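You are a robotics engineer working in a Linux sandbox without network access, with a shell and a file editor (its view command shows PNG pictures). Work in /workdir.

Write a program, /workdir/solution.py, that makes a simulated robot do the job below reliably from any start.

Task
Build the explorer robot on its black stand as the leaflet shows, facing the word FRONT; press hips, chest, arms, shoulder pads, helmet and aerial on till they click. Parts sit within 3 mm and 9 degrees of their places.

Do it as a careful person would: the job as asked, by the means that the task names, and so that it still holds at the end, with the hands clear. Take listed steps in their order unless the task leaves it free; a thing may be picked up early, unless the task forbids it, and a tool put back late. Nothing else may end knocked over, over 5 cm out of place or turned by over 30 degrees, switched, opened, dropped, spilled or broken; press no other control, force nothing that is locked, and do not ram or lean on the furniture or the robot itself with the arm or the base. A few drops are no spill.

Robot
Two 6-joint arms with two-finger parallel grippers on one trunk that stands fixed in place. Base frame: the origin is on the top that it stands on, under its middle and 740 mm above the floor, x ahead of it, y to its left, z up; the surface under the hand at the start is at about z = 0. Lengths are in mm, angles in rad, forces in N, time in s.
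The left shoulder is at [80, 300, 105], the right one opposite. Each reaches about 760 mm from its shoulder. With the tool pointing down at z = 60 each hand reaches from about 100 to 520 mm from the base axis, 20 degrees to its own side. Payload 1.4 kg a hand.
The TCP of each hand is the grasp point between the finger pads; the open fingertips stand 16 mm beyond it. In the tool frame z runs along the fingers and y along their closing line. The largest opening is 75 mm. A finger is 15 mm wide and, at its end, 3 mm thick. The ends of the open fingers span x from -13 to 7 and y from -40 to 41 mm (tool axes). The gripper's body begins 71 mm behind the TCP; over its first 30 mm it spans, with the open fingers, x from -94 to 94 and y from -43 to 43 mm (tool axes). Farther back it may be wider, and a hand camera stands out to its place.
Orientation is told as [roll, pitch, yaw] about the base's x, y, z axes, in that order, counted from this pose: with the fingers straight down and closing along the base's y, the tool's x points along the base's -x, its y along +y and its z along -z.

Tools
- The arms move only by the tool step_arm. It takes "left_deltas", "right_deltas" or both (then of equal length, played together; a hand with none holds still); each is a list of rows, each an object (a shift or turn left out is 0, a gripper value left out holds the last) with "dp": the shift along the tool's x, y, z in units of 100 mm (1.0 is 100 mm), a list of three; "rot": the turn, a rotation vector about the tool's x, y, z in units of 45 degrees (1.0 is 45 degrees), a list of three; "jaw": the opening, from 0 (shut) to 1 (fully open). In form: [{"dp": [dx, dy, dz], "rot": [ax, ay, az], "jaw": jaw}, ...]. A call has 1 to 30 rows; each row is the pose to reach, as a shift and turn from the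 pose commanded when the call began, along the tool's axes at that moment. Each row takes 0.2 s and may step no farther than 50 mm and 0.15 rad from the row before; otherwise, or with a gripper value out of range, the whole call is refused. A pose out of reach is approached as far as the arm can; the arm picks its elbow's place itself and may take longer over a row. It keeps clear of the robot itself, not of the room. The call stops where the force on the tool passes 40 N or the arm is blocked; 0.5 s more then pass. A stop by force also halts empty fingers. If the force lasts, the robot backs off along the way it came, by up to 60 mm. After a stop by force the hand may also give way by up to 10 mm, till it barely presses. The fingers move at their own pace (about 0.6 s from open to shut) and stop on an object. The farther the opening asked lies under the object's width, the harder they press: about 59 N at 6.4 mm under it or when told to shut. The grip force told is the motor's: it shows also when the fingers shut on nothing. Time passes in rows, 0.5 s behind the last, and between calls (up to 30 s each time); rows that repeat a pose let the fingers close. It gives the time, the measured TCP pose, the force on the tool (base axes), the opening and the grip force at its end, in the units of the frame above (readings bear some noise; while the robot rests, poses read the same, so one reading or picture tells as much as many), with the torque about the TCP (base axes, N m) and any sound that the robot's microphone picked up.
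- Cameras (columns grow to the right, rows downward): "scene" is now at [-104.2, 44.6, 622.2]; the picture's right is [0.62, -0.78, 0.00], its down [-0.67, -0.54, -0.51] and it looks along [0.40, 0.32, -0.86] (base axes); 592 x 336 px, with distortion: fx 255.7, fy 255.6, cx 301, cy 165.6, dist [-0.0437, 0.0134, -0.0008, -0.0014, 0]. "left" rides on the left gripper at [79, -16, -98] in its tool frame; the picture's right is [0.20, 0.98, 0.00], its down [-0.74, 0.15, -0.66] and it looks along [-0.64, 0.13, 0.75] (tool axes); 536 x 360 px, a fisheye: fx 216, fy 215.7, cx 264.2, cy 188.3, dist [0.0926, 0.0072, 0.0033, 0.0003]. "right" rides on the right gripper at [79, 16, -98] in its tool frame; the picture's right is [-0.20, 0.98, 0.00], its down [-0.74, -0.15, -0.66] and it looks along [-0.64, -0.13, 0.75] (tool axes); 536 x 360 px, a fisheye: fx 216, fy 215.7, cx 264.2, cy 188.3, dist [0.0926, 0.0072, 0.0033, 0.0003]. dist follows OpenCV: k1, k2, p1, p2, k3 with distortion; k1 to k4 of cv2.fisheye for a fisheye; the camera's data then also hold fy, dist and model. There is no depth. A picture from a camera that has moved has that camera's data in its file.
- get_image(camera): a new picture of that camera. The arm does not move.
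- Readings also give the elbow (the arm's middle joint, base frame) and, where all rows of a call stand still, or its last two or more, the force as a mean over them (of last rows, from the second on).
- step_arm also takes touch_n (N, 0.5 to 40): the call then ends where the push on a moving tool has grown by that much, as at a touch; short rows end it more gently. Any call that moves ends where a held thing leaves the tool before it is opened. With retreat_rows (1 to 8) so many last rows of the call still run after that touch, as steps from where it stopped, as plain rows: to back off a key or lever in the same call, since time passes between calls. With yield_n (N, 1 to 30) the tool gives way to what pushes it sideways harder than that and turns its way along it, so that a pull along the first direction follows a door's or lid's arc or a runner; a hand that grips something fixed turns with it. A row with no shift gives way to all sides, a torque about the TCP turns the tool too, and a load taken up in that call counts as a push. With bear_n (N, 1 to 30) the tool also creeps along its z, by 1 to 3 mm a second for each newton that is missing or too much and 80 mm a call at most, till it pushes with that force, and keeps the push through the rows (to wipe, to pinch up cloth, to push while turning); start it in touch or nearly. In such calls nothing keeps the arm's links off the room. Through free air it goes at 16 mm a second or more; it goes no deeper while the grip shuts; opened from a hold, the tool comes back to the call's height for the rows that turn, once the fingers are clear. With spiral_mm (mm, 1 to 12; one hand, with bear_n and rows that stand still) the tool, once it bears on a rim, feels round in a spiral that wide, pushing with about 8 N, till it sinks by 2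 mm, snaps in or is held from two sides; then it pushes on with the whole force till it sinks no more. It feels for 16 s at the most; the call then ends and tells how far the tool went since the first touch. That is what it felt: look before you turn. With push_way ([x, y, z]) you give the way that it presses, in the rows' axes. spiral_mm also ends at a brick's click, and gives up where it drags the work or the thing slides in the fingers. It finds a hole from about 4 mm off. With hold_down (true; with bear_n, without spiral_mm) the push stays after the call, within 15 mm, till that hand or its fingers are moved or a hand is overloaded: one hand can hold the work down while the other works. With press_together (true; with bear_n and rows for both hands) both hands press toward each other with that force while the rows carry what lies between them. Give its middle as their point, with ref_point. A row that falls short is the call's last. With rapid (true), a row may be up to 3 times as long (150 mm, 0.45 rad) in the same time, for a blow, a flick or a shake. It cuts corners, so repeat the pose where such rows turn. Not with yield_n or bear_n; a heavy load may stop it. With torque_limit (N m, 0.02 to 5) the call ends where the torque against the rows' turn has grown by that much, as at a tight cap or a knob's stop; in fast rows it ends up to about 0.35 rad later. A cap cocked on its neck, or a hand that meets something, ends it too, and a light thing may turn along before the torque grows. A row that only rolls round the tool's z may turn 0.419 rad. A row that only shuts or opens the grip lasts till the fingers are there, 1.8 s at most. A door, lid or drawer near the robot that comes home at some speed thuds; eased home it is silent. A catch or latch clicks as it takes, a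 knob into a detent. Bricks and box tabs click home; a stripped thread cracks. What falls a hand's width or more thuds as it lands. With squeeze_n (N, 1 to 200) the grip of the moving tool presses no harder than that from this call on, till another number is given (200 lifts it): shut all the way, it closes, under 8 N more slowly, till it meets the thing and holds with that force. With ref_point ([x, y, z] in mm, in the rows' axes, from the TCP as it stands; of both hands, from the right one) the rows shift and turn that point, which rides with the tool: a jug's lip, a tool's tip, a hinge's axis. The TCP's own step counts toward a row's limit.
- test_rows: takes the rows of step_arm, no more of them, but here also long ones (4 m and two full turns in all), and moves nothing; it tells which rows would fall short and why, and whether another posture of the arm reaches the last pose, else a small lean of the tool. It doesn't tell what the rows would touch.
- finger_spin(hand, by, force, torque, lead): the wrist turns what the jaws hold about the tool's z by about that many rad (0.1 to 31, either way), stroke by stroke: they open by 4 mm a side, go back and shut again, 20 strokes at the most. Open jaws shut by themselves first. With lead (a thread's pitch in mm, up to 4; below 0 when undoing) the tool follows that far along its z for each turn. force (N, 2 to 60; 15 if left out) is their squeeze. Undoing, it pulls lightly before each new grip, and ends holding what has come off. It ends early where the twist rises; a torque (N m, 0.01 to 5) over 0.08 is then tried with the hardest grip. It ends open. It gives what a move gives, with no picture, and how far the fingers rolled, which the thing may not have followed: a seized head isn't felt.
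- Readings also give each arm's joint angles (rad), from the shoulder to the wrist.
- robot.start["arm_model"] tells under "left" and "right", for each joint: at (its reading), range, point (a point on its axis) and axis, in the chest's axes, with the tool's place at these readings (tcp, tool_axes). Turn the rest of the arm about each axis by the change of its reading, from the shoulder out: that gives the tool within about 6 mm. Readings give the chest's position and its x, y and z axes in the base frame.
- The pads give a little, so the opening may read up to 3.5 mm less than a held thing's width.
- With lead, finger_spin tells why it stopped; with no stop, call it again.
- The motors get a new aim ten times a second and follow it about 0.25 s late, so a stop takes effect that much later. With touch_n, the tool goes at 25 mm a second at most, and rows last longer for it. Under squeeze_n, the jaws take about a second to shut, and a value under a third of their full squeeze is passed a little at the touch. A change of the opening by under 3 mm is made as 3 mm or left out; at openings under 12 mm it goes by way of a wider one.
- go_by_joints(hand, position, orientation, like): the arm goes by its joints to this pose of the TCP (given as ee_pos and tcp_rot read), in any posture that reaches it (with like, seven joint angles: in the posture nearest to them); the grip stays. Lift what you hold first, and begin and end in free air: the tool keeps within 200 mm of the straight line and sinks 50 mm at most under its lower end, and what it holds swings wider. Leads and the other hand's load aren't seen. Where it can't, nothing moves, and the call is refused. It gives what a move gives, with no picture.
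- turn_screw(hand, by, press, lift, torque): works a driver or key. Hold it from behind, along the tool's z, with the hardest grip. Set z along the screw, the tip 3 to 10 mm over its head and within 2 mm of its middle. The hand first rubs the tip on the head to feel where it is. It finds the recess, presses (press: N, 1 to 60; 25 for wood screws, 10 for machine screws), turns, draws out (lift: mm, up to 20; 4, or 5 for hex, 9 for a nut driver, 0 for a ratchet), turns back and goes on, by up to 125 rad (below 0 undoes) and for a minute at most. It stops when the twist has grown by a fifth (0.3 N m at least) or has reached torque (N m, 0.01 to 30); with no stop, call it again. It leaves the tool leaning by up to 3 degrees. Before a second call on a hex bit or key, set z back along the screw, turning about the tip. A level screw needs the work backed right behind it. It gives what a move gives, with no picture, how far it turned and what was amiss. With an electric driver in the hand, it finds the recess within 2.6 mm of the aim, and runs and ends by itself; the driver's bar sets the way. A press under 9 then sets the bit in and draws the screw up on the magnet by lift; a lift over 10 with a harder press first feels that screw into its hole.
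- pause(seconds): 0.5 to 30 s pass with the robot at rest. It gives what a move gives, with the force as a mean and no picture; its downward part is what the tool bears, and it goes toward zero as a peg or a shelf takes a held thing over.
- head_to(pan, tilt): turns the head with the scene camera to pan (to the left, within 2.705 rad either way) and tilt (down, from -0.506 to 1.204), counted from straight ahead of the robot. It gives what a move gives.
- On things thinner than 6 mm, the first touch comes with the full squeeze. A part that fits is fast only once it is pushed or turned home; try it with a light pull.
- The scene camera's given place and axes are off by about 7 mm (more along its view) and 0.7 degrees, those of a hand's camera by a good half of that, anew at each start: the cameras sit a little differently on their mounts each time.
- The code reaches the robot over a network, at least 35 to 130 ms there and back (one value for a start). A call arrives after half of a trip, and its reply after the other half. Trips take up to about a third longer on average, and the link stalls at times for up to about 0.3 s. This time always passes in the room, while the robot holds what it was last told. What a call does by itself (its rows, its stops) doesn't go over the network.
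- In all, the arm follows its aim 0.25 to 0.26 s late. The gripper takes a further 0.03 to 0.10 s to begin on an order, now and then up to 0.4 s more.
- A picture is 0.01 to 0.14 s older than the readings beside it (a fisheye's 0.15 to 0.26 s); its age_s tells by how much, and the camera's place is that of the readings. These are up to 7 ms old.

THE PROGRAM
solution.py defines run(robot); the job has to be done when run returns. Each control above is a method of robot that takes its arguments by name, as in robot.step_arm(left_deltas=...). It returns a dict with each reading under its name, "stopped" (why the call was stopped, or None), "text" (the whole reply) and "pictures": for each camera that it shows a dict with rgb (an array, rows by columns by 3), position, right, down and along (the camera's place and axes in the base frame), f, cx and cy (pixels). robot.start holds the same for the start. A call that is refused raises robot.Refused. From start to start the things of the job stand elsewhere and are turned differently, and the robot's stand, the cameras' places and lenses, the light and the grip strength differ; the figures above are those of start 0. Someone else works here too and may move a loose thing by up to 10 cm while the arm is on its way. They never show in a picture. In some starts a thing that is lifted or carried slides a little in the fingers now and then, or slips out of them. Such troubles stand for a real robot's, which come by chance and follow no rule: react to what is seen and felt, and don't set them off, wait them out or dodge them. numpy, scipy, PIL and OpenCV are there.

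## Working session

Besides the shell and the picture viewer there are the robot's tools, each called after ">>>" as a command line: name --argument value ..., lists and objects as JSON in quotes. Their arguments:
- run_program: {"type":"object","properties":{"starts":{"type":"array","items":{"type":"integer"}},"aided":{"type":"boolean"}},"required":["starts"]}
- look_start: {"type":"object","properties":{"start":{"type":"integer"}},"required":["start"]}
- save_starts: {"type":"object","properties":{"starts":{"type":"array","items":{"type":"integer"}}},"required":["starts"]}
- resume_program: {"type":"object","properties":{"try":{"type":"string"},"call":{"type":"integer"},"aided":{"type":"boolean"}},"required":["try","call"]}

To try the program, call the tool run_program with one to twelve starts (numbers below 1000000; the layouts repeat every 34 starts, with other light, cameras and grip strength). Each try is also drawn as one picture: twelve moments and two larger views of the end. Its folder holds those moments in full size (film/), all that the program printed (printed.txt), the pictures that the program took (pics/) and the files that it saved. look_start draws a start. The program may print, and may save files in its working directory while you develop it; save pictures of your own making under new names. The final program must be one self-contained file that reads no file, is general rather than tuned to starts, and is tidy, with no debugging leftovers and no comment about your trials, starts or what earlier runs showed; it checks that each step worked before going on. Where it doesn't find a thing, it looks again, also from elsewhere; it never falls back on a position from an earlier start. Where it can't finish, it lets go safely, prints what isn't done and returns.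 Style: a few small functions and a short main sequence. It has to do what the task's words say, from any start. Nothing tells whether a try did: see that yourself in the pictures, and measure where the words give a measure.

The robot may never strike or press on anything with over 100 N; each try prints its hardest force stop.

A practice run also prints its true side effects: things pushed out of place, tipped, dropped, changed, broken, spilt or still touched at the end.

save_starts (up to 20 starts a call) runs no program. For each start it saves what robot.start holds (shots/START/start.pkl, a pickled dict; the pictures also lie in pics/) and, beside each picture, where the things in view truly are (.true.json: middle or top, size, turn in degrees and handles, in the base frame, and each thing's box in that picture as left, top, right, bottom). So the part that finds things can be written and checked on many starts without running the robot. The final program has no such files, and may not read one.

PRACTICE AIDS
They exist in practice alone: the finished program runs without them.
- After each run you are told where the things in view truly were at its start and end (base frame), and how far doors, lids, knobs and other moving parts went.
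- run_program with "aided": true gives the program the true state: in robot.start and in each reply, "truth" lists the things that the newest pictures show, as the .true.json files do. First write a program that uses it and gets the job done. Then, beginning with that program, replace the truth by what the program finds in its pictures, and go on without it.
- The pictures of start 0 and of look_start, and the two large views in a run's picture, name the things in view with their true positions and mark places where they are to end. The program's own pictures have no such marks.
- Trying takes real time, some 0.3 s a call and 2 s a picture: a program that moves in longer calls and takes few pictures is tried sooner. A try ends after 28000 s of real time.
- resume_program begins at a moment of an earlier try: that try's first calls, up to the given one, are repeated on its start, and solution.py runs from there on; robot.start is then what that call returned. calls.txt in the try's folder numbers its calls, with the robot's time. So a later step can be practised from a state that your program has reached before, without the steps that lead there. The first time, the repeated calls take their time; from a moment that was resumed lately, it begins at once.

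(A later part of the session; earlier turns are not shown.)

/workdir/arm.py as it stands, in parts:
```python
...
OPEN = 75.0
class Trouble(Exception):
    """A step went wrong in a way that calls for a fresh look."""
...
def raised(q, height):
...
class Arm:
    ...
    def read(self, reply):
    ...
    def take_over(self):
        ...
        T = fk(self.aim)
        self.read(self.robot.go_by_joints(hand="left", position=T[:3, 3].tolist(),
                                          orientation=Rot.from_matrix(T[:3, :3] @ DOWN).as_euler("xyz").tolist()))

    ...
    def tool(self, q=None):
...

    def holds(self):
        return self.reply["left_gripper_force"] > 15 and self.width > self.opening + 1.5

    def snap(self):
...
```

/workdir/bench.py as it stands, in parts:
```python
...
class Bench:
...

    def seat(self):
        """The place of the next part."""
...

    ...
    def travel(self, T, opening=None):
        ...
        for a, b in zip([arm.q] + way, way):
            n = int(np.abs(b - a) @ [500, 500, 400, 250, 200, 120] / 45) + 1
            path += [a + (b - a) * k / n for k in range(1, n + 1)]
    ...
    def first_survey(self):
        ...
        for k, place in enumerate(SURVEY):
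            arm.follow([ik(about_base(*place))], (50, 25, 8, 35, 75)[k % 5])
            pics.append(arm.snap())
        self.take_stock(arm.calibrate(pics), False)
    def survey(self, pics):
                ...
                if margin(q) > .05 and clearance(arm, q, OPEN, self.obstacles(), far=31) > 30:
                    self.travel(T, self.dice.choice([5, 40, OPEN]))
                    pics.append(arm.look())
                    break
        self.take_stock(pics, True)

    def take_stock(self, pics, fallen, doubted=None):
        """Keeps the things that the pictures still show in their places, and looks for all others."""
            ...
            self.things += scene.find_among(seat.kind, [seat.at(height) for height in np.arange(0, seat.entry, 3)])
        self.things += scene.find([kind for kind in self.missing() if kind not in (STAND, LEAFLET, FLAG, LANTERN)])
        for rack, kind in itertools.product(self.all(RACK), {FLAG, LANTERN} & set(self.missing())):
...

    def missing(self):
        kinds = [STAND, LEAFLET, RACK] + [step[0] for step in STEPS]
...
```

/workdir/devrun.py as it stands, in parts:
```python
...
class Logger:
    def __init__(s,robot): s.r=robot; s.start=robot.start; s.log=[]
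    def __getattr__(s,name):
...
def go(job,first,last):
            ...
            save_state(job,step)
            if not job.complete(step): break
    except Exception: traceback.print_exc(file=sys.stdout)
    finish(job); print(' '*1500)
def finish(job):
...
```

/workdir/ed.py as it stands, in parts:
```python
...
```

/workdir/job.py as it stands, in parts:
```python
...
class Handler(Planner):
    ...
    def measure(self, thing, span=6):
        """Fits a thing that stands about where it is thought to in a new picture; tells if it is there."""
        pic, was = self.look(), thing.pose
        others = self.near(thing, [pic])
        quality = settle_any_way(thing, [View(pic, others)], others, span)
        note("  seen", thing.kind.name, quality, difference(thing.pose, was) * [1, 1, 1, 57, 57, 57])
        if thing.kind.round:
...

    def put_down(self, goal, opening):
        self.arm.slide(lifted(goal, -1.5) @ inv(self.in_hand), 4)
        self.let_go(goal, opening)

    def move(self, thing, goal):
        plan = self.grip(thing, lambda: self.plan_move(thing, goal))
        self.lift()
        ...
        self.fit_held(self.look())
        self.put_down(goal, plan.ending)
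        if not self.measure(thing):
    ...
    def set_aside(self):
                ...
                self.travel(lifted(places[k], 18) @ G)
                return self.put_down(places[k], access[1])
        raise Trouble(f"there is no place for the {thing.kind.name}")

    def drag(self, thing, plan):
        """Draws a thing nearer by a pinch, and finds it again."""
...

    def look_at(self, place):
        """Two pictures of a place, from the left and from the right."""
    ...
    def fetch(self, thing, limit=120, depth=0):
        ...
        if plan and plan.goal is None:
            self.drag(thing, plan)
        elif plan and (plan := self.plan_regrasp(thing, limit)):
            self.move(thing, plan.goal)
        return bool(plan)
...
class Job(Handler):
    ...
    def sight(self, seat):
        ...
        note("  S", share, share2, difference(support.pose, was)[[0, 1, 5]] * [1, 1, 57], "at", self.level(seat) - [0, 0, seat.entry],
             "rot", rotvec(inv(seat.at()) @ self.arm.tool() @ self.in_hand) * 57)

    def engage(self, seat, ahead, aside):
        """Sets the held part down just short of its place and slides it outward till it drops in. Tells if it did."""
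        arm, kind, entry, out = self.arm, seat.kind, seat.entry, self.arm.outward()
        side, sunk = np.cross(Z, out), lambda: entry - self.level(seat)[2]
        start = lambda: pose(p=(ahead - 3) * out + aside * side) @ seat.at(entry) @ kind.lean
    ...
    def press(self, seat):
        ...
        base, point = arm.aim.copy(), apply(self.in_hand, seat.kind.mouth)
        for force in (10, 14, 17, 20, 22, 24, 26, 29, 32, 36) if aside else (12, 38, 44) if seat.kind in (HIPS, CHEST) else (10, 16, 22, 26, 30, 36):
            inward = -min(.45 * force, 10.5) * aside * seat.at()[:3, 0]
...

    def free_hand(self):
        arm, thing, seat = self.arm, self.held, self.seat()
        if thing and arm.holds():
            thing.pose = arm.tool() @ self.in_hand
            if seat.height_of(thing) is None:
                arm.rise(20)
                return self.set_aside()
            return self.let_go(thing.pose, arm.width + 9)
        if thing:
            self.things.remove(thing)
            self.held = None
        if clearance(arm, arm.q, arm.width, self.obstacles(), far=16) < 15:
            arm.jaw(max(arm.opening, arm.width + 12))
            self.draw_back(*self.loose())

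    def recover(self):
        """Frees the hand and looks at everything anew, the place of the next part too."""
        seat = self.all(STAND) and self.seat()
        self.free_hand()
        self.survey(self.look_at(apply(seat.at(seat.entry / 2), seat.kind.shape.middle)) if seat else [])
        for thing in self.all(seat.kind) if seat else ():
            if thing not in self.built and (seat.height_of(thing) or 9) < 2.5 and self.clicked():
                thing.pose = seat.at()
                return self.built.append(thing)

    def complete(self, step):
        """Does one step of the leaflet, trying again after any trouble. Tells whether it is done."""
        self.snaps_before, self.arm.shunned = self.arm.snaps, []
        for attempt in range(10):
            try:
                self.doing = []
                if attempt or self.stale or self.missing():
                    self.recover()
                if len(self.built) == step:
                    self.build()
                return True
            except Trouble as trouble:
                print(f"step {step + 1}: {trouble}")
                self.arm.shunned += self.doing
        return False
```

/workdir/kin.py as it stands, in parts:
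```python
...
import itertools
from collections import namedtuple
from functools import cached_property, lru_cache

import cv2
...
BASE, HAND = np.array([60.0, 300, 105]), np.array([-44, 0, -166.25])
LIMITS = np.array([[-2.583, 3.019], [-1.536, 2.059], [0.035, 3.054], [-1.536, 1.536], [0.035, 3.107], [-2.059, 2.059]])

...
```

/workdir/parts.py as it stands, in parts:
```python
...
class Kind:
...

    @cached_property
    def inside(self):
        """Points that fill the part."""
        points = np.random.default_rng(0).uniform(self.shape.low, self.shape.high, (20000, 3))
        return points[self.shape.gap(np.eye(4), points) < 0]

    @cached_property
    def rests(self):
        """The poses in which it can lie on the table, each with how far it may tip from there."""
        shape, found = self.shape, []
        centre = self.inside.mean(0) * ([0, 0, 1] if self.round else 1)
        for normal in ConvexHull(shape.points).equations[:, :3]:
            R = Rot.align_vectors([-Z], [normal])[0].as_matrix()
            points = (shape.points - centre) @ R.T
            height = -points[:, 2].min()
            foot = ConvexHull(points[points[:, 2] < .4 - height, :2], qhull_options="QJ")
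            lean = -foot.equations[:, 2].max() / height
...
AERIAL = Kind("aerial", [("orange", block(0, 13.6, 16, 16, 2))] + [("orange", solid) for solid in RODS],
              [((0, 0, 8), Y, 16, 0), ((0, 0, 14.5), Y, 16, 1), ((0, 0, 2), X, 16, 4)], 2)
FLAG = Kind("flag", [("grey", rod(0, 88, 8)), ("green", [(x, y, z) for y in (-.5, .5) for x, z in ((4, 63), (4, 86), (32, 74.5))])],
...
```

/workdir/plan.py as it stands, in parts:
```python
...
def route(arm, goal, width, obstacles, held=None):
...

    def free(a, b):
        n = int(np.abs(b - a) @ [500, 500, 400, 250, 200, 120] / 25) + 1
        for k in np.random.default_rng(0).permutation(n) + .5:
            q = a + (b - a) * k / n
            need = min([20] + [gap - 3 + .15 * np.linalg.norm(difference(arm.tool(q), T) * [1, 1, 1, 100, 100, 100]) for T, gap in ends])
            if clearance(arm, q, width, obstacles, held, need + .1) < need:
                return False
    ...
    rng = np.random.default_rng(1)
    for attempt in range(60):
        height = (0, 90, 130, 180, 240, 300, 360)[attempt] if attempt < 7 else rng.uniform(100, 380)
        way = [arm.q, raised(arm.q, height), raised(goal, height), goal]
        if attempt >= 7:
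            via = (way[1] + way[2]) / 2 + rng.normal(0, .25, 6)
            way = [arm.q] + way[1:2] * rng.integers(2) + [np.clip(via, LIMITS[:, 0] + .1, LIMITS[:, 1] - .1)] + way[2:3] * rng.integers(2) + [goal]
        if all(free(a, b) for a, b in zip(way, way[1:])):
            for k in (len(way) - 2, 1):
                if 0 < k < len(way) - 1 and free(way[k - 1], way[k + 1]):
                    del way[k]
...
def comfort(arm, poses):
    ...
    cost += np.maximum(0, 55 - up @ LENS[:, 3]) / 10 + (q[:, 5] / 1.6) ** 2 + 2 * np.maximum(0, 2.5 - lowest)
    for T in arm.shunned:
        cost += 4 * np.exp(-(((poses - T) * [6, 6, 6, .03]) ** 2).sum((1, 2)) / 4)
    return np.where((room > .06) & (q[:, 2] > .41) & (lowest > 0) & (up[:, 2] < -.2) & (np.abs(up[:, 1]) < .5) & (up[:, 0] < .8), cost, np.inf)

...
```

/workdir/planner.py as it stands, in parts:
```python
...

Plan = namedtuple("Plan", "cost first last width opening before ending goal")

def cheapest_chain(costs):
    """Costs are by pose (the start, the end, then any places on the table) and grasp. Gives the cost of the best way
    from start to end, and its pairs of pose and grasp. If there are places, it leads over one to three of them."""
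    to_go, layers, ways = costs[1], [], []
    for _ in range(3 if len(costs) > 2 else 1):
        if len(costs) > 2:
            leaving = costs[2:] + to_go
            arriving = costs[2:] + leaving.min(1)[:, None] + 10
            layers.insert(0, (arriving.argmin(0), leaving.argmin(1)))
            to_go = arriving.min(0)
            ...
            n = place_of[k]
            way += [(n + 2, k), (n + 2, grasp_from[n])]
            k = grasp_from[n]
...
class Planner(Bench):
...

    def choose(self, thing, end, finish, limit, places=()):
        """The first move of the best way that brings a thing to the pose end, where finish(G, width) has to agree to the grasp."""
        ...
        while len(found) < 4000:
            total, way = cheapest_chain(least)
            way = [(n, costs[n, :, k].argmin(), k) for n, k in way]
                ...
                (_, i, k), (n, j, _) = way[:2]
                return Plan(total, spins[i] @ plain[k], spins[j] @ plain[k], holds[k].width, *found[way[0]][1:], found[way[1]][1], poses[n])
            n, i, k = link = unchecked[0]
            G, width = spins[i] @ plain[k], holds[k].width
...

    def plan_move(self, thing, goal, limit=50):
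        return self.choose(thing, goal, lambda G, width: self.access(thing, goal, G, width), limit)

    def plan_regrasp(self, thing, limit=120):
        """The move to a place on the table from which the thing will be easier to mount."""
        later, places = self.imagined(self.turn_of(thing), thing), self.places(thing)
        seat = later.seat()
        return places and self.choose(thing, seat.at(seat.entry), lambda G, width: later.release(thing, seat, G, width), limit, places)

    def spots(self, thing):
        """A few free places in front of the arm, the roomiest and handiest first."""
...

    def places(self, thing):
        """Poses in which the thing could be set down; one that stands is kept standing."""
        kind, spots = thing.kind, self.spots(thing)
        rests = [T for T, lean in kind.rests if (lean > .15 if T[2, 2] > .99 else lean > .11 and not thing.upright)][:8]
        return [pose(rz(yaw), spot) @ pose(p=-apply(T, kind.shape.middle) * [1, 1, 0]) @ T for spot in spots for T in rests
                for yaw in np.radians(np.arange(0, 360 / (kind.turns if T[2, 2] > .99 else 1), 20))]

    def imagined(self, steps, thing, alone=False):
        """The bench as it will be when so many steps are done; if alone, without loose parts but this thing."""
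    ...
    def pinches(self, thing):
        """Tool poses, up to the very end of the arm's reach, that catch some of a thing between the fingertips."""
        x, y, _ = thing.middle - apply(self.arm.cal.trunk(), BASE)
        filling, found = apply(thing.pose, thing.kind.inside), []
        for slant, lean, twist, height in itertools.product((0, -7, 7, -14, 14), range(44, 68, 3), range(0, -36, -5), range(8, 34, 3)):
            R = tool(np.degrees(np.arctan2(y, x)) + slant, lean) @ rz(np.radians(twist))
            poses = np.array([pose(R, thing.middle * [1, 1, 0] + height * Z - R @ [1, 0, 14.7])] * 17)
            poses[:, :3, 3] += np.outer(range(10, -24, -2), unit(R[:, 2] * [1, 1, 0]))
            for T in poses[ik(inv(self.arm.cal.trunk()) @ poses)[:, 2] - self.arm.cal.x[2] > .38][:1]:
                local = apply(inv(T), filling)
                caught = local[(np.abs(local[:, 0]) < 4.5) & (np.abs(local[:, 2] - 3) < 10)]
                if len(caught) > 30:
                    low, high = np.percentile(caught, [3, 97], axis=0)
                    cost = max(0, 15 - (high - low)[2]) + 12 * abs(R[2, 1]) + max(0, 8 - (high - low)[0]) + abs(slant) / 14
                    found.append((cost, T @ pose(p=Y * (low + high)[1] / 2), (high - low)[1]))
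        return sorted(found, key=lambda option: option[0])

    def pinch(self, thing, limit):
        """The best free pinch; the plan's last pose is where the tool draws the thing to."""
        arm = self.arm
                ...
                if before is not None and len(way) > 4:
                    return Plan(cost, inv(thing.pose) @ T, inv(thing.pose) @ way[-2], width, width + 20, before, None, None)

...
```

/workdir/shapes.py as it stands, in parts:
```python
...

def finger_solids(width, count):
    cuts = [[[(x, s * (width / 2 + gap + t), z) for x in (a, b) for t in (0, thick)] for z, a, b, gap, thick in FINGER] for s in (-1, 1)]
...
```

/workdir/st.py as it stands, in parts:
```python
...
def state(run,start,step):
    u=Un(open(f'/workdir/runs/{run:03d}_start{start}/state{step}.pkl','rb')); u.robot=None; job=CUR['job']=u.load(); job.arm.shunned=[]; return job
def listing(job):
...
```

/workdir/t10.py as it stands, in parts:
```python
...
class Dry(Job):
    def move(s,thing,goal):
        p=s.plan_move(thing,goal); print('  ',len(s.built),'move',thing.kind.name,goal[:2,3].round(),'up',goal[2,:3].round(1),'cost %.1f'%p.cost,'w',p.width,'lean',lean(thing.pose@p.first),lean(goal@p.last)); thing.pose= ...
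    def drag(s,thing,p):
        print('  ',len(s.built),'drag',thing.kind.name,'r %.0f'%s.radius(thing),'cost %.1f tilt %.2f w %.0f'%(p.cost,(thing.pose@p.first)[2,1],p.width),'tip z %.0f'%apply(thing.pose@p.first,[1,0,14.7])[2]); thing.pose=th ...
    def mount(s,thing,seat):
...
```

```bash
cd /workdir; cat > /tmp/e1.py <<'E'
import sys; sys.path.insert(0,'/workdir')
from ed import sub
sub('planner.py','''Plan = namedtuple("Plan", "cost first last width opening before ending goal")

def cheapest_chain(costs):
    """Costs are by pose (the start, the end, then any places on the table) and grasp. Gives the cost of the best way
    from start to end, and its pairs of pose and grasp. If there are places, it leads over one to three of them."""
    to_go, layers, ways = costs[1], [], []
    for _ in range(3 if len(costs) > 2 else 1):
        if len(costs) > 2:
            leaving = costs[2:] + to_go
            arriving = costs[2:] + leaving.min(1)[:, None] + 10
''','''Plan = namedtuple("Plan", "cost first last width opening before ending goal rest")

def cheapest_chain(costs, tilts):
    """Costs are by pose (the start, the end, then any places on the table) and grasp. Gives the cost of the best way
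    from start to end, and its pairs of pose and grasp. If there are places, it leads over one to three of them.

    Places come in groups of tilts: a thing that is let go at any of them drops back into the first."""
    to_go, layers, ways = costs[1], [], []
    for _ in range(3 if len(costs) > 2 else 1):
        if len(costs) > 2:
            leaving = np.repeat(costs[2::tilts] + to_go, tilts, 0)
            arriving = costs[2:] + leaving.min(1)[:, None] + 10 + 4 * (np.arange(len(leaving)) % tilts > 0)[:, None]
''')
sub('planner.py','way += [(n + 2, k), (n + 2, grasp_from[n])]','way += [(n + 2, k), (n - n % tilts + 2, grasp_from[n])]')
sub('planner.py','def choose(self, thing, end, finish, limit, places=()):','def choose(self, thing, end, finish, limit, places=(), tilts=1):')
sub('planner.py','total, way = cheapest_chain(least)','total, way = cheapest_chain(least, tilts)')
sub('planner.py','''                return Plan(total, spins[i] @ plain[k], spins[j] @ plain[k], holds[k].width, *found[way[0]][1:], found[way[1]][1], poses[n])''',
'''                return Plan(total, spins[i] @ plain[k], spins[j] @ plain[k], holds[k].width, *found[way[0]][1:], found[way[1]][1],
                            poses[n], poses[way[2][0] if places else n])''')
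sub('planner.py','''    def plan_move(self, thing, goal, limit=50):
        return self.choose(thing, goal, lambda G, width: self.access(thing, goal, G, width), limit)
''','''    def plan_move(self, thing, goal):
        return self.choose(thing, goal, lambda G, width: self.access(thing, goal, G, width), 50)
''')
sub('planner.py','''        later, places = self.imagined(self.turn_of(thing), thing), self.places(thing)
        seat = later.seat()
        return places and self.choose(thing, seat.at(seat.entry), lambda G, width: later.release(thing, seat, G, width), limit, places)
''','''        later = self.imagined(self.turn_of(thing), thing)
        seat = later.seat()
        for tilts in [(0,)] if thing.upright else [(0,), (0, -.6, .6)]:
            places = self.places(thing, tilts)
            plan = places and self.choose(thing, seat.at(seat.entry), lambda G, width: later.release(thing, seat, G, width), limit, places, len(tilts))
            if plan:
                return plan
''')
sub('planner.py','''    def places(self, thing):
        """Poses in which the thing could be set down; one that stands is kept standing."""
        kind, spots = thing.kind, self.spots(thing)
        rests = [T for T, lean in kind.rests if (lean > .15 if T[2, 2] > .99 else lean > .11 and not thing.upright)][:8]
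        return [pose(rz(yaw), spot) @ pose(p=-apply(T, kind.shape.middle) * [1, 1, 0]) @ T for spot in spots for T in rests
                for yaw in np.radians(np.arange(0, 360 / (kind.turns if T[2, 2] > .99 else 1), 20))]
''','''    def places(self, thing, tilts=(0,)):
        """Poses in which the thing could be set down, tilted outward by these shares of what would tip it; one that stands is kept standing."""
        kind, found = thing.kind, []
        rests = [(T, lean) for T, lean in kind.rests if (lean > .15 if T[2, 2] > .99 else lean > .11 and not thing.upright)][:8]
        for spot, (T, lean) in itertools.product(self.spots(thing), rests):
            axis = unit(np.cross(Z, spot - BASE))
            for yaw, tilt in itertools.product(np.radians(np.arange(0, 360 / (kind.turns if T[2, 2] > .99 else 1), 20)), tilts):
                U = pose(turn(axis * tilt * min(np.arctan(lean), .8)) @ rz(yaw), spot) @ pose(p=-apply(T, kind.shape.middle) * [1, 1, 0]) @ T
                found.append(lifted(U, -apply(U, kind.shape.points)[:, 2].min()))
        return found
''')
old=open('planner.py').read(); a=old.index('        x, y, _ = thing.middle - apply(self.arm.cal.trunk(), BASE)'); b=old.index('        return sorted(found, key=lambda option: option[0])')
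sub('planner.py',old[a:b],'''        x, y, _ = thing.middle - apply(self.arm.cal.trunk(), BASE)
        filling, found = apply(thing.pose, thing.kind.inside[:1500]), []
        for slant, lean, twist, rise in itertools.product(range(-32, 33, 8), range(44, 72, 3), range(-40, 41, 5), (0, 4, 8)):
            R = tool(np.degrees(np.arctan2(y, x)) + slant, lean) @ rz(np.radians(twist))
            height = rise + max(8, 3 - ((WRIST.points[:8] - FINGERTIP) @ R[2]).min())
            if height > filling[:, 2].max() - 3:
                continue
            poses = np.array([pose(R, thing.middle * [1, 1, 0] + height * Z - R @ FINGERTIP)] * 17)
            poses[:, :3, 3] += np.outer(range(10, -24, -2), unit(R[:, 2] * [1, 1, 0]))
            for T in poses[ik(inv(self.arm.cal.trunk()) @ poses)[:, 2] - self.arm.cal.x[2] > .38][:1]:
                local = apply(inv(T), filling)
                caught = local[(np.abs(local[:, 0]) < 4.5) & (np.abs(local[:, 2] - 3) < 10)]
                if len(caught) > 15:
                    low, high = np.percentile(caught, [3, 97], axis=0)
                    cost = max(0, 15 - (high - low)[2]) + 12 * abs(R[2, 1]) + max(0, 8 - (high - low)[0]) + abs(slant) / 14
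                    found.append((cost + self.arm.dislike(T[None])[0], T @ pose(p=Y * (low + high)[1] / 2), (high - low)[1]))
''')
sub('planner.py','width, width + 20, before, None, None)','width, width + 20, before, None, None, None)')
sub('shapes.py','def finger_solids(width, count):','FINGERTIP = np.array([1, 0, 14.7])\n\ndef finger_solids(width, count):')
sub('plan.py','''    for T in arm.shunned:
        cost += 4 * np.exp(-(((poses - T) * [6, 6, 6, .03]) ** 2).sum((1, 2)) / 4)
    return np.where((room > .06) & (q[:, 2] > .41) & (lowest > 0) & (up[:, 2] < -.2) & (np.abs(up[:, 1]) < .5) & (up[:, 0] < .8), cost, np.inf)''',
'''    possible = (room > .06) & (q[:, 2] > .41) & (lowest > 0) & (up[:, 2] < -.2) & (np.abs(up[:, 1]) < .5) & (up[:, 0] < .8)
    return np.where(possible, cost + arm.dislike(poses), np.inf)''')
sub('arm.py','''    def holds(self):''','''    def dislike(self, poses):
        """A cost for tool poses like those that have just gone wrong."""
        return sum((4 * np.exp(-(((poses - T) * [6, 6, 6, .03]) ** 2).sum((1, 2)) / 4) for T in self.shunned), np.zeros(len(poses)))

    def holds(self):''')
sub('plan.py','''    def free(a, b):
        n = int(np.abs(b - a) @ [500, 500, 400, 250, 200, 120] / 25) + 1
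        for k in np.random.default_rng(0).permutation(n) + .5:
            q = a + (b - a) * k / n
            need = min([20] + [gap - 3 + .15 * np.linalg.norm(difference(arm.tool(q), T) * [1, 1, 1, 100, 100, 100]) for T, gap in ends])
''','''    def free(a, b):
        n = int(np.abs(b - a) @ SWEEP / 25) + 1
        for k in np.random.default_rng(0).permutation(n) + .5:
            q = a + (b - a) * k / n
            need = min([20] + [gap - 3 + caution * np.linalg.norm(difference(arm.tool(q), T) * [1, 1, 1, 100, 100, 100]) for T, gap in ends])
''')
sub('plan.py','''    for attempt in range(60):
        height = (0, 90, 130, 180, 240, 300, 360)[attempt] if attempt < 7 else rng.uniform(100, 380)
        way = [arm.q, raised(arm.q, height), raised(goal, height), goal]
        if attempt >= 7:
            via = (way[1] + way[2]) / 2 + rng.normal(0, .25, 6)
            way = [arm.q] + way[1:2] * rng.integers(2) + [np.clip(via, LIMITS[:, 0] + .1, LIMITS[:, 1] - .1)] + way[2:3] * rng.integers(2) + [goal]
''','''    about = lambda q, spread: np.clip(q + rng.normal(0, spread, 6), LIMITS[:, 0] + .06, LIMITS[:, 1] - .06)
    for caution, attempt in itertools.product((.15, .05), range(90)):
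        height = (0, 90, 130, 180, 240, 300, 360)[attempt] if attempt < 7 else rng.uniform(100, 380)
        way = [arm.q, raised(arm.q, height), raised(goal, height), goal]
        if attempt >= 7 and attempt % 2:
            way[1:3] = way[1:2] * rng.integers(2) + [about((way[1] + way[2]) / 2, .25)] + way[2:3] * rng.integers(2)
        elif attempt >= 7:
            way[2:3] = raised(beside := about(goal, .08), height), beside
''')
sub('plan.py','''            for k in (len(way) - 2, 1):
                if 0 < k < len(way) - 1 and free(way[k - 1], way[k + 1]):''','''            for k in range(len(way) - 2, 0, -1):
                if free(way[k - 1], way[k + 1]):''')
sub('bench.py','n = int(np.abs(b - a) @ [500, 500, 400, 250, 200, 120] / 45) + 1','n = int(np.abs(b - a) @ SWEEP / 45) + 1')
sub('kin.py','LIMITS = ','SWEEP = np.array([500, 500, 400, 250, 200, 120])  # about how far the hand moves for a radian of each joint\nLIMITS = ')
E
python3 /tmp/e1.py && python3 t57.py && timeout 550 python3 t55.py hips,ches,aeri,flag
```

```text
[-0.157 -0.037  2.124  0.361  1.869  0.387] 0.10202229282801412 [0.482 0.133 1.317 1.434 2.193 1.191] {'right arm': 15.0} {'chest': 3.5}
[array([-0.152, -0.172,  1.731,  0.714,  1.872,  0.352]), array([ 0.248, -0.357,  1.733,  1.186,  1.899,  0.904]), array([0.482, 0.133, 1.317, 1.434, 2.193, 1.191])]
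[ 0.193 -0.265  2.495  0.389  2.107  0.736] -1.0 [nan nan nan nan nan nan] {'left arm': 15.3} {}
None
hips 114s (0 0 1) 1.14: 2 15 4 1; (-0.8 0 -0.6) 0.27: 43 43 35 43; (0.8 0 -0.6) 0.27: 41 42 42 42; (0 1 0) 0.25: 29 33 37 26; (0 0.9 -0.4) 0.12: 41 40 40 41; (0 -1 -0.1) 0.11: 13 14 29 13; (0 0 -1) 0.11: 45 45 46 47
chest 111s (0 0 1) 0.60: 11 12 5 1; (0 -0.7 -0.7) 0.27: W W W W; (0 1 0) 0.17: 31 44 44 42; (-1 0 0) 0.14: 46 46 34 24; (1 0 0) 0.14: 16 16 11 33; (0 1 0.3) 0.13: 25 29 43 28
aerial 85s (0 0 1) 0.91: 9 9 28 9; (0 1 0) 0.62: W W W W; (0.8 0 0.5) 0.27: 17 17 8 7; (0 0 -1) 0.11: W W W W
```

```bash
cd /workdir; cat > /tmp/e2.py <<'E'
import sys; sys.path.insert(0,'/workdir')
from ed import sub
sub('parts.py','''    @cached_property
    def rests(self):
        """The poses in which it can lie on the table, each with how far it may tip from there."""
        shape, found = self.shape, []
        centre = self.inside.mean(0) * ([0, 0, 1] if self.round else 1)
''','''    @cached_property
    def centre(self):
        return self.inside.mean(0) * ([0, 0, 1] if self.round else 1)

    def tilted(self, T, axis):
        """The part, resting at T, tilted about an axis by most of what would tip it over."""
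        poses = [moved(T, np.r_[0 * Z, axis * a], apply(T, self.centre)) for a in np.radians(range(0, 72, 3))]
        rises = [-apply(U, self.shape.points)[:, 2].min() for U in poses]
        k = int(.75 * np.argmax(np.diff(rises, append=-9) < 0))
        return lifted(poses[k], rises[k])

    @cached_property
    def rests(self):
        """The poses in which it can lie on the table, each with how far it may tip from there."""
        shape, centre, found = self.shape, self.centre, []
''')
sub('parts.py','((0, 0, 2), X, 16, 4)], 2)','((0, 0, 24.8), X, 47.8, 6)], 2)')
old=open('planner.py').read(); a=old.index('    def places(self'); b=old.index('    def imagined')
sub('planner.py',old[a:b],'''    def places(self, thing):
        """Poses in which the thing could be set down; one that stands is kept standing."""
        kind, spots = thing.kind, self.spots(thing)
        rests = [T for T, lean in kind.rests if (lean > .15 if T[2, 2] > .99 else lean > .11 and not thing.upright)][:8]
        return [pose(rz(yaw), spot) @ pose(p=-apply(T, kind.shape.middle) * [1, 1, 0]) @ T for spot in spots for T in rests
                for yaw in np.radians(np.arange(0, 360 / (kind.turns if T[2, 2] > .99 else 1), 20))]

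''')
old=open('planner.py').read(); a=old.index('        later = self.imagined(self.turn_of(thing), thing)'); b=old.index('    def spots')
sub('planner.py',old[a:b],'''        later, places = self.imagined(self.turn_of(thing), thing), self.places(thing)
        seat = later.seat()
        task = thing, seat.at(seat.entry), lambda G, width: later.release(thing, seat, G, width), limit
        plan = places and self.choose(*task, places)
        if plan or thing.upright or not places:
            return plan
        across = [unit(np.cross(Z, T[:3, 3] - BASE)) for T in places]
        return self.choose(*task, [U for T, axis in zip(places, across) for U in (T, thing.kind.tilted(T, axis), thing.kind.tilted(T, -axis))], 3)

''')
E
python3 /tmp/e2.py; cat > t58.py <<'E'
from st import *
job=state(33,3,18); t=job.all(FLAG)[0]; seat=job.seat(); arm=job.arm
print([(T[2,:3].round(2),round(l,2)) for T,l in FLAG.rests])
G=np.array([g.G for g in grasps(FLAG)])
end=np.maximum(comfort(arm,seat.at()@G),comfort(arm,seat.at(38)@G))
print('end leans',sorted({(lean(seat.at()@g)) for g,c in zip(G,end) if c<np.inf})[::4])
for T,l in FLAG.rests[:2]:
  for yaw in range(0,360,45):
    t.pose=pose(rz(np.radians(yaw)),(330,420,0))@pose(p=-apply(T,FLAG.shape.middle)*[1,1,0])@T
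    c=comfort(arm,t.pose@G); ok=np.nonzero(c+end<np.inf)[0]
    L=[lean(t.pose@g) for g,v in zip(G,c) if v<np.inf]
    print(yaw,t.pose[:3,2].round(1),len(L),L and (min(L),max(L)),len(ok),len(ok) and (c+end).min().round(1),sum(grasps(FLAG)[k].fits for k in ok),sum(bool(job.release(t,seat,G[k],8)) for k in ok))
E
python3 t58.py & timeout 500 python3 t55.py ches,aeri; wait
```

```text
[(array([-0.11, -0.99,  0.  ]), np.float64(0.35)), (array([-0.11,  0.99,  0.  ]), np.float64(0.35)), (array([ 0.98,  0.2 , -0.  ]), np.float64(0.13)), (array([ 0.98, -0.2 , -0.  ]), np.float64(0.11)), (array([-0.,  0., -1.]), np.float64(0.07)), (array([0., 0., 1.]), np.float64(0.07)), (array([0.83, 0.56, 0.  ]), np.float64(0.06)), (array([-0.94,  0.  ,  0.35]), np.float64(0.05)), (array([ 0.83, -0.56,  0.  ]), np.float64(0.05)), (array([-0.43,  0.  , -0.9 ]), np.float64(0.02))]
end leans [-52, -36, -20, 32, 48, 64]
0 [0.1 1.  0. ] 106 (-50, 50) 8 14.7 2 8
45 [-0.6  0.8  0. ] 105 (-54, 50) 8 15.4 2 8
90 [-1.   0.1  0. ] 39 (-26, 50) 0 0 0 0
135 [-0.8 -0.6  0. ] 43 (-26, 50) 0 0 0 0
180 [-0.1 -1.   0. ] 104 (-54, 50) 8 15.7 2 8
225 [ 0.6 -0.8  0. ] 92 (-50, 50) 8 15.0 2 8
270 [ 1.  -0.1  0. ] 38 (-22, 50) 3 15.6 2 3
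315 [0.8 0.6 0. ] 47 (-26, 50) 4 14.9 2 4
0 [ 0.1 -1.   0. ] 114 (-54, 50) 0 0 0 0
45 [ 0.8 -0.6  0. ] 82 (-54, 50) 0 0 0 0
90 [1.  0.1 0. ] 38 (-22, 50) 0 0 0 0
135 [0.6 0.8 0. ] 45 (-30, 50) 0 0 0 0
180 [-0.1  1.   0. ] 107 (-54, 50) 0 0 0 0
225 [-0.8  0.6  0. ] 79 (-50, 50) 0 0 0 0
270 [-1.  -0.1  0. ] 40 (-22, 50) 0 0 0 0
315 [-0.6 -0.8  0. ] 50 (-30, 50) 0 0 0 0
chest 290s (0 0 1) 0.60: 11 12 5 1; (0 -0.7 -0.7) 0.27: 80 59 62 57; (0 1 0) 0.17: 31 44 44 42; (-1 0 0) 0.14: 46 46 34 24; (1 0 0) 0.14: 16 16 11 33; (0 1 0.3) 0.13: 25 29 43 28
aerial 35s (0 0 1) 0.91: 7 7 7 7; (0 1 0) 0.62: 48 46 20 21; (0.8 0 0.5) 0.27: 17 17 8 7; (0 0 -1) 0.11: 39 34 32 39
```

```bash
cd /workdir; cat > /tmp/e3.py <<'E'
import sys; sys.path.insert(0,'/workdir')
from ed import sub
sub('job.py','''        """Fits a thing that stands about where it is thought to in a new picture; tells if it is there."""
        pic, was = self.look(), thing.pose
        others = self.near(thing, [pic])
        quality = settle_any_way(thing, [View(pic, others)], others, span)
''','''        """Fits a thing that stands about where it is thought to, or has tipped over there, in a new picture; tells if it is there."""
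        pic, was = self.look(), thing.pose
        others = self.near(thing, [pic])
        views = [View(pic, others)]
        quality = settle_any_way(thing, views, others, span)
        if quality < .16 and self.on_table(thing):
            twin, better = match([thing.kind], thing.middle, views, others, 12, True)
            note("  other rest", quality, better, twin and twin.pose[2, :3])
            if better > max(1.6 * quality, .12):
                thing.pose, quality = twin.pose, better
''')
sub('bench.py','''    def seat(self):''','''    def on_table(self, thing):
        return apply(thing.pose, thing.shape.points)[:, 2].min() < 2.5

    def seat(self):''')
sub('bench.py','''        self.things += scene.find([kind for kind in self.missing() if kind not in (STAND, LEAFLET, FLAG, LANTERN)])''',
'''        self.things += scene.find([kind for kind in self.missing() if kind not in (STAND, LEAFLET, FLAG, LANTERN)], fallen=fallen)''')
sub('job.py','''    def put_down(self, goal, opening):
        self.arm.slide(lifted(goal, -1.5) @ inv(self.in_hand), 4)
        self.let_go(goal, opening)

    def move(self, thing, goal):
''','''    def put_down(self, goal, opening, rest):
        self.arm.slide(lifted(goal, -1.5) @ inv(self.in_hand), 4)
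        self.let_go(rest, opening)

    def move(self, thing, goal, rest):
''')
sub('job.py','self.put_down(goal, plan.ending)','self.put_down(goal, plan.ending, rest)')
sub('job.py','return self.put_down(places[k], access[1])','return self.put_down(places[k], access[1], places[k])')
sub('job.py','self.move(thing, plan.goal)','self.move(thing, plan.goal, plan.rest)')
sub('t10.py','def move(s,thing,goal):','def move(s,thing,goal,rest):')
sub('t10.py','thing.pose=goal\n','thing.pose=rest\n')
sub('t10.py','def drag(s,thing,p):\n','def drag(s,thing):\n        p=s.pinch(thing,25)\n')
old=open('job.py').read(); a=old.index('    def drag(self'); b=old.index('    def look_at')
sub('job.py',old[a:b],'''    def inspect(self, thing):
        """Finds a thing anew from near by; gives it as it now is."""
        kind, was = thing.kind, set(self.things) - {thing}
        self.take_stock(self.look_at(thing.middle), True, [thing])
        if self.missing():
            raise Trouble(f"the {kind.name} is not where it was")
        return (set(self.things) - was).pop()

    def drag(self, thing):
        """Draws a thing nearer by a pinch, and finds it again."""
        arm, thing = self.arm, self.inspect(thing)
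        plan = self.pinch(thing, 25)
        if not plan:
            raise Trouble(f"the {thing.kind.name} is out of reach")
        first, last = self.doing = thing.pose @ plan.first, thing.pose @ plan.last
        self.travel(plan.before, plan.opening)
        self.look()
        if self.stale:
            raise Trouble(f"the {thing.kind.name} or a part near it is not where it was")
        arm.slide(first, 6)
        arm.jaw(0)
        note("  pinch", thing.kind.name, plan.cost, "tilt", first[2, 1], "tip z", apply(first, FINGERTIP)[2], plan.width, arm.width, "by", np.linalg.norm((last - first)[:3, 3]),
             "miss", apply(arm.tool(), FINGERTIP) - apply(first, FINGERTIP))
        if arm.holds():
            arm.slide(lifted(last, 5))
            arm.slide(last)
            thing.pose = last @ inv(plan.first)
        else:
            arm.shunned.append(first)
        arm.jaw(plan.opening)
        self.draw_back(thing)
        self.inspect(thing)

''')
sub('job.py','self.drag(thing, plan)','self.drag(thing)')
sub('job.py','(10, 14, 17, 20, 22, 24, 26, 29, 32, 36) if aside','(10, 14, 17, 20, 22, 24, 26, 29, 32, 36, 39, 42) if aside')
E
python3 /tmp/e3.py; time timeout 570 python3 t10.py 0 4 6
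```

```text
start 0
   6 drag helmet r 724 cost 9.7 tilt -0.37 w 21 tip z 25
   6 move helmet [285. 490.] up [0. 0. 1.] cost 10.0 w 32 lean 48 48
   6 move chest [342. 363.] up [0. 0. 1.] cost 0.7 w 38 lean 32 32
   6 drag aerial r 700 cost 19.5 tilt -0.49 w 23 tip z 18
   6 move aerial [308. 168.] up [0. 0. 1.] cost 2.9 w 16 lean 36 36
   10 move left arm [444. 467.] up [0. 0. 1.] cost 3.6 w 35 lean 12 12
   12 shoulder pad cost 11.8 w 28 lean 40 at [ 2. -0. 18.] rel 0 yaw 42
   17 aerial cost 9.5 w 16 lean 48 at [ 6. -0. 20.] rel 0 yaw 42
  t 63
start 4
   6 drag helmet r 661 cost 1.7 tilt -0.00 w 31 tip z 16
   6 move helmet [314. 377.] up [0. 0. 1.] cost 1.9 w 32 lean 24 24
   6 drag aerial r 697 cost 4.1 tilt 0.00 w 13 tip z 8
   6 move aerial [303. 524.] up [0. 0. 1.] cost 0.9 w 16 lean 32 32
   8 drag chest r 625 cost 1.7 tilt -0.00 w 34 tip z 33
   9 move right arm [388. 439.] up [0. 0. 1.] cost 1.3 w 18 lean 48 48
   10 move left arm [445. 477.] up [0. 0. 1.] cost 1.3 w 35 lean 28 28
   12 move shoulder pad [330. 303.] up [0. 0. 1.] cost 2.8 w 20 lean 36 36
   17 aerial cost 8.0 w 47.8 lean 36 at [-0. -2. 27.] rel 0 yaw -43
  t 84
start 6
   6 move helmet [295. 460.] up [0. 0. 1.] cost 4.8 w 32 lean 40 40
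   9 drag aerial r 698 cost 3.2 tilt 0.07 w 16 tip z 13
   9 move aerial [428. 424.] up [0. 0. 1.] cost 0.9 w 16 lean 32 32
   10 move left arm [395. 574.] up [0. 0. 1.] cost 1.3 w 18 lean 20 20
  t 46
real	3m14.418s
user	3m13.544s
sys	0m0.198s
```

```bash
cd /workdir; python3 - <<'E'
from ed import sub
sub('parts.py','((0, 0, 24.8), X, 47.8, 6)], 2)','((0, 0, 24.8), X, 47.8, 12)], 2)')
E
ls runs/033_start5 | grep -v state; grep -H "gone?" runs/0[23]*/printed.txt | cut -c1-100 | head -20; grep -B12 -A3 "left arm or a part" runs/033_start5/printed.txt | sed 's/  */ /g' | cut -c1-120
```

```text
calls.txt
film
film.png
log.pkl
pics
printed.txt
solution.py
runs/020_start0/printed.txt:  gone? boot 2036.88
runs/021_start0/printed.txt:  gone? aerial 521.03
runs/021_start0/printed.txt:  gone? aerial 371.65
runs/021_start4/printed.txt:  gone? boot 2255.79
runs/021_start4/printed.txt:  gone? boot 1652.29
runs/021_start4/printed.txt:  gone? boot 2142.68
runs/021_start4/printed.txt:  gone? helmet 974.67
runs/021_start4/printed.txt:  gone? helmet 935.9
runs/022_start0/printed.txt:  gone? chest 4113.25
runs/022_start0/printed.txt:  gone? aerial 230.76
runs/022_start0/printed.txt:  gone? right arm 1587.67
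runs/025_start2/printed.txt:  gone? shoulder pad 959.65
runs/033_start0/printed.txt:  gone? aerial 502.04
runs/033_start0/printed.txt:  gone? aerial 368.93
runs/033_start1/printed.txt:  gone? shoulder pad 1185.64
runs/033_start1/printed.txt:  gone? shoulder pad 526.01
runs/033_start1/printed.txt:  gone? shoulder pad 548.49
runs/033_start1/printed.txt:  gone? shoulder pad 579.8
runs/033_start1/printed.txt:  gone? shoulder pad 591.18
runs/033_start1/printed.txt:  gone? shoulder pad 354.89
 pinch aerial 3.94 tilt -0.07 tip z 10.95 10.57 0.0 by 126.0
 gone? aerial 294.67
found 23 missing []
 pinch aerial 0.55 tilt -0.0 tip z 8.0 13.39 14.6 by 126.0
found 23 missing []
 plan 0.8764598 w 16 lean 32.0
 seen aerial 0.11 [ 3.28 2.43 -0. -0. 0. 2.69]
 gripped -0.6 share 0.11 in hand [-1.68 0.91 0.45 -2.08 0.35 -3.45]
 gone? aerial 694.1
 seen aerial 0.1 [-9.28 7.89 -0. -0. -0. 5.62]
 plan 0.9454117 w 35 lean 28.0
 seen left arm 0.26 [ 0.36 1.17 0. -0. 0. 1.41]
step 11: the left arm or a part near it is not where it was
found 23 missing []
 plan 1.9584138 w 18 lean 20.0
 seen left arm 0.23 [-0.75 -0.54 0. 0. 0. -0.98]
```

```bash
cd /workdir; python3 - <<'E'
import json,glob,numpy as np
for n in [0,1,2,3,4,5,6,7,9,10,11,12,13,14,15,16,17,18,19]:
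    seen={}
    for f in glob.glob(f'shots/{n}/**/*.true.json',recursive=True)+glob.glob(f'runs/007_start{n}/truth.json'):
        d=json.load(open(f)); d=d if isinstance(d,list) else d.get('things',d)
        for t in d:
            c=t.get('centre')
            if t['name'] in('figure stand','leaflet') and c[1]>-215: seen[t['name'][:4]]=(round(c[0]),round(c[1]),round(t['yaw']))
    print(n,seen,end='; ')
E
cat > t59.py <<'E'
from st import *
import scene
for run,start,step,a,b in (33,3,10,88,100),(33,1,12,160,172):
    job,shots,log=final(run,start,step,a); pics=[live(job,s) for s in shots[a:b+1] if not s[2]]
    stand=job.all(STAND)[0]; T0=[t.pose for t in [stand]+job.built]
    for d in (0,6,12,25,50,90):
        for t,T in zip([stand]+job.built,T0): t.pose=pose(p=(d*.8,d*.6,0))@T
        sc=Scene(pics,[(t.shape,t.pose) for t in job.built]); views=sc.views_of(stand.middle); twin=Thing(STAND,stand.pose)
        print(d,round(settle(twin,views,job.obstacles(stand)[:-1],5)[1],3),difference(twin.pose,T0[0])[[0,1,5]].round(1),end=' | ')
    print()
E
python3 t59.py; grep -h "  S " runs/033*/printed.txt | awk '{print $3}' | sort -n | awk '{a[NR]=$1}END{print NR,a[1],a[2],a[3],a[5],a[10],a[int(NR/10)],a[int(NR/2)]}'
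```

```text
0 {'figu': (429, 250, -135), 'leaf': (611, 107, -137)}; 1 {'figu': (429, 250, -135), 'leaf': (592, 53, -131)}; 2 {'figu': (429, 250, -135), 'leaf': (619, 91, -128)}; 3 {'figu': (429, 250, -135), 'leaf': (591, 82, -135)}; 4 {'figu': (429, 250, -135), 'leaf': (503, 1, -138)}; 5 {'leaf': (543, 52, -142), 'figu': (429, 250, -135)}; 6 {'figu': (429, 250, -135)}; 7 {'figu': (429, 250, -135), 'leaf': (606, 90, -131)}; 9 {}; 10 {}; 11 {}; 12 {}; 13 {}; 14 {}; 15 {}; 16 {}; 17 {}; 18 {}; 19 {}; 0 0.202 [ 1.6 -0.3  0. ] | 6 0.181 [ 1.8 -0.1  0. ] | 12 0.111 [ 1.7 -0.2  0. ] | 25 0.051 [ 8.6  7.1 -0. ] | 50 0.001 [32.5 30.3 -0.1] | 90 -0.007 [71.  48.9 -0.3] | 
0 0.217 [-0.  1.  0.] | 6 0.198 [-0.   0.9  0. ] | 12 0.131 [0. 1. 0.] | 25 0.044 [10.3 11.6  0. ] | 50 0.01 [29.3 29.4 -0.1] | 90 -0.003 [77.2 48.8 -0.3] | 
330 0.08 0.12 0.14 0.16 0.17 0.21 0.28
```

```bash
cd /workdir; cat > /tmp/e4.py <<'E'
import sys; sys.path.insert(0,'/workdir')
from ed import sub
sub('kin.py','from collections import namedtuple\n','from collections import namedtuple\nfrom contextlib import suppress\n')
sub('arm.py','''        self.read(self.robot.go_by_joints(hand="left", position=T[:3, 3].tolist(),
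                                          orientation=Rot.from_matrix(T[:3, :3] @ DOWN).as_euler("xyz").tolist()))''',
'''        with suppress(self.robot.Refused):
            self.read(self.robot.go_by_joints(hand="left", position=T[:3, 3].tolist(),
                                              orientation=Rot.from_matrix(T[:3, :3] @ DOWN).as_euler("xyz").tolist()))''')
sub('devrun.py','s.r=robot; s.start=robot.start;','s.r=robot; s.Refused=robot.Refused; s.start=robot.start;')
sub('bench.py','''            arm.follow([ik(about_base(*place))], (50, 25, 8, 35, 75)[k % 5])
            pics.append(arm.snap())''','''            with suppress(Trouble):
                arm.follow([ik(about_base(*place))], (50, 25, 8, 35, 75)[k % 5])
                pics.append(arm.snap())''')
sub('bench.py','''                    self.travel(T, self.dice.choice([5, 40, OPEN]))
                    pics.append(arm.look())
                    break''','''                    with suppress(Trouble):
                        self.travel(T, self.dice.choice([5, 40, OPEN]))
                        pics.append(arm.look())
                    break''')
old=open('bench.py').read(); a=old.index('    def take_stock'); b=old.index('    def missing')
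sub('bench.py',old[a:b],'''    def take_stock(self, pics, fallen, doubted=()):
        """Keeps the things that the pictures still show in their places (all but the doubted, if some are), and looks for the others."""
        self.stale, was, stood = False, self.things, [t.pose for t in self.all(STAND)]
        self.things = list(self.built)
        scene = Scene(pics, self.obstacles())
        for thing in was:
            if thing not in self.built and thing not in doubted and (doubted or thing.kind is LEAFLET or scene.confirms(thing, was)):
                self.things.append(scene.add(thing))
        self.things += [] if self.all(STAND) else scene.find([STAND], 80, 6) or [t for t in was if t.kind is STAND]
        if not self.all(STAND):
            return
        stand, seat = self.all(STAND)[0], self.seat()
        if stood:
            self.carry_along(stand, stood[0])
        self.things += [] if self.all(LEAFLET) else scene.find_leaflet(stand)
        if fallen and not doubted and seat.kind in self.missing():
            self.things += scene.find_among(seat.kind, [seat.at(height) for height in np.arange(0, seat.entry, 3)])
        self.things += scene.find([kind for kind in self.missing() if kind not in (LEAFLET, FLAG, LANTERN)], fallen=fallen)
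        for rack, kind in itertools.product(self.all(RACK), [kind for kind in (FLAG, LANTERN) if kind in self.missing()]):
            self.things += scene.find_among(kind, [rack.pose @ pose(rz(yaw), (0, y, RACK_FLOOR)) for y in (-32, 32)
                                                   for yaw in np.radians(np.arange(0, 360 / kind.turns, 15))])
        if fallen:
            self.things += scene.find([kind for kind in self.missing() if kind.grips], 16, 12, True)
        for thing in self.loose():
            if thing.upright and thing not in was:
                period = 2 * np.pi / thing.kind.turns
                thing.pose = thing.pose @ pose(rz(period * np.rint(difference(stand.pose, thing.pose)[5] / period)))
        note("found", len(self.things), "missing", [kind.name for kind in self.missing()], [(t.kind.name, *t.pose[:2, 3].round().tolist(), t.pose[2, :3].round(1).tolist()) for t in self.things if fallen and t not in was])

    def carry_along(self, stand, stood):
        """If the stand has been moved from where it stood, what is built on it has gone with it."""
        stand.pose = stand.pose @ pose(rz(np.pi * (stand.pose[:3, 0] @ stood[:3, 0] < 0)))
        if np.linalg.norm(difference(stand.pose, stood) * [1, 1, 1, 50, 50, 50]) > 5:
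            for thing in self.built:
                thing.pose = stand.pose @ inv(stood) @ thing.pose

''')
sub('job.py','''        if self.missing():
            raise Trouble(f"the {kind.name} is not where it was")
        return (set(self.things) - was).pop()''','''        found = [t for t in self.all(kind) if t not in was]
        if not found:
            raise Trouble(f"the {kind.name} is not where it was")
        return found[0]''')
sub('job.py','''             "rot", rotvec(inv(seat.at()) @ self.arm.tool() @ self.in_hand) * 57)

    def engage''','''             "rot", rotvec(inv(seat.at()) @ self.arm.tool() @ self.in_hand) * 57)
        if share2 < .05:
            support.pose = was
            raise Trouble(f"the {support.kind.name} is not where it was")

    def engage''')
old=open('job.py').read(); a=old.index('    def free_hand')
sub('job.py',old[a:],'''    def free_hand(self):
        """Puts down what the hand holds, and takes the hand away from things."""
        arm, thing = self.arm, self.held
        if thing and arm.holds():
            thing.pose = arm.tool() @ self.in_hand
            if self.seat().height_of(thing) is None:
                arm.rise(20)
                return self.set_aside()
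            return self.let_go(thing.pose, arm.width + 9)
        if thing:
            self.things.remove(thing)
            self.held = None
        if clearance(arm, arm.q, arm.width, self.obstacles(), far=16) < 15:
            arm.jaw(max(arm.opening, arm.width + 12))
            self.draw_back(*self.loose())

    def recover(self):
        """Frees the hand and looks at everything anew, the place of the next part too."""
        self.free_hand()
        if not self.all(STAND):
            self.survey([])
        if not self.all(STAND):
            raise Trouble("the stand is not to be seen")
        seat = self.seat()
        self.survey(self.look_at(apply(seat.at(seat.entry / 2), seat.kind.shape.middle)))
        for thing in self.all(seat.kind):
            if thing not in self.built and (seat.height_of(thing) or 9) < 2.5 and self.clicked():
                thing.pose = seat.at()
                return self.built.append(thing)

    def complete(self, step):
        """Does one step of the leaflet, trying again after any trouble. Tells whether it is done."""
        self.snaps_before, self.arm.shunned = self.arm.snaps, []
        for attempt in range(10):
            try:
                self.doing = []
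                if attempt or self.stale or self.missing():
                    self.recover()
                if len(self.built) == step:
                    self.build()
                return True
            except Trouble as trouble:
                print(f"step {step + 1}: {trouble}")
                self.arm.shunned += self.doing
        return False

    def leave(self):
        """Lets go, takes the hand well clear, and tells what is not done."""
        for place in SURVEY[[7, 0, 6]]:
            with suppress(Trouble):
                self.free_hand()
                self.travel(self.arm.cal.trunk() @ about_base(*place), OPEN)
                break
        undone = [step[0].name for step in STEPS[len(self.built):]]
        if undone:
            print("not mounted:", ", ".join(undone))
        elif self.unclicked():
            print("not done: a joint has come apart and has not been heard to click again")
        else:
            print("the explorer robot is built")

def run(robot):
    job = Job(robot)
    job.first_survey()
    for step in range(len(STEPS)):
        if not job.complete(step):
            break
    job.leave()
''')
sub('devrun.py','''            if not job.complete(step): break
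''','''            if not job.complete(step): break
        if last==20: job.leave()
''')
E
python3 /tmp/e4.py
cat > build.py <<'E'
"""Joins the modules into one file without the development notes."""
import ast, re, sys
out=[]
for name in 'kin cam calib shapes fit parts scene arm plan bench planner job'.split():
    text=open(f'/workdir/{name}.py').read(); lines=text.split('\n'); drop=set()
    for node in ast.walk(ast.parse(text)):
        seg=lambda n: ast.get_source_segment(text,n)
        if (isinstance(node,ast.ImportFrom) and node.names[0].name=='*' or isinstance(node,ast.FunctionDef) and node.name=='note'
            or isinstance(node,ast.Expr) and seg(node).startswith('note(') or isinstance(node,ast.If) and seg(node.test)=='DEBUG'
            or isinstance(node,ast.Assign) and seg(node).startswith('DEBUG')):
            drop|=set(range(node.lineno-1,node.end_lineno))
    out.append('\n'.join(l for i,l in enumerate(lines) if i not in drop).strip('\n'))
text='\n\n\n'.join(out)+'\n'
text=re.sub(r'\n{2,}(?=(def |class |@|# ---))','\n\n\n',text)
text=re.sub(r'\n{4,}','\n\n\n',text)
compile(text,'solution.py','exec')
open(sys.argv[1] if len(sys.argv)>1 else '/workdir/solution.py','w').write(text)
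print(text.count('\n'),'lines')
E
python3 build.py /tmp/sol.py && (cd /tmp && python3 -c "import sol; print('ok')")
cat > devsol.py <<'E'
import sys; sys.path.insert(0,'/workdir')
from devrun import *
def run(robot): drive(robot)
E
cp devsol.py solution.py; python3 - <<'E'
from off import *
arm,pics=load_survey(3); job=Job.__new__(Job); job.arm=arm; job.things=[]; job.built=[]; job.held=None; job.dice=np.random.default_rng(0)
t0=time.time(); pics=arm.calibrate(pics); job.take_stock(pics,False); print(time.time()-t0)
job.things.remove(job.all(TANK)[0]); job.take_stock(pics,True); print(time.time()-t0); job.take_stock(pics,True,job.all(AERIAL)); print(time.time()-t0)
E
```

```text
1921 lines
ok
found 23 missing [] []
39.86863613128662
found 23 missing [] [('tank', 398.0, 78.0, [-0.0, 0.0, 1.0])]
50.07474184036255
found 23 missing [] [('aerial', 702.0, 354.0, [-0.0, 0.0, 1.0])]
57.38730263710022
```

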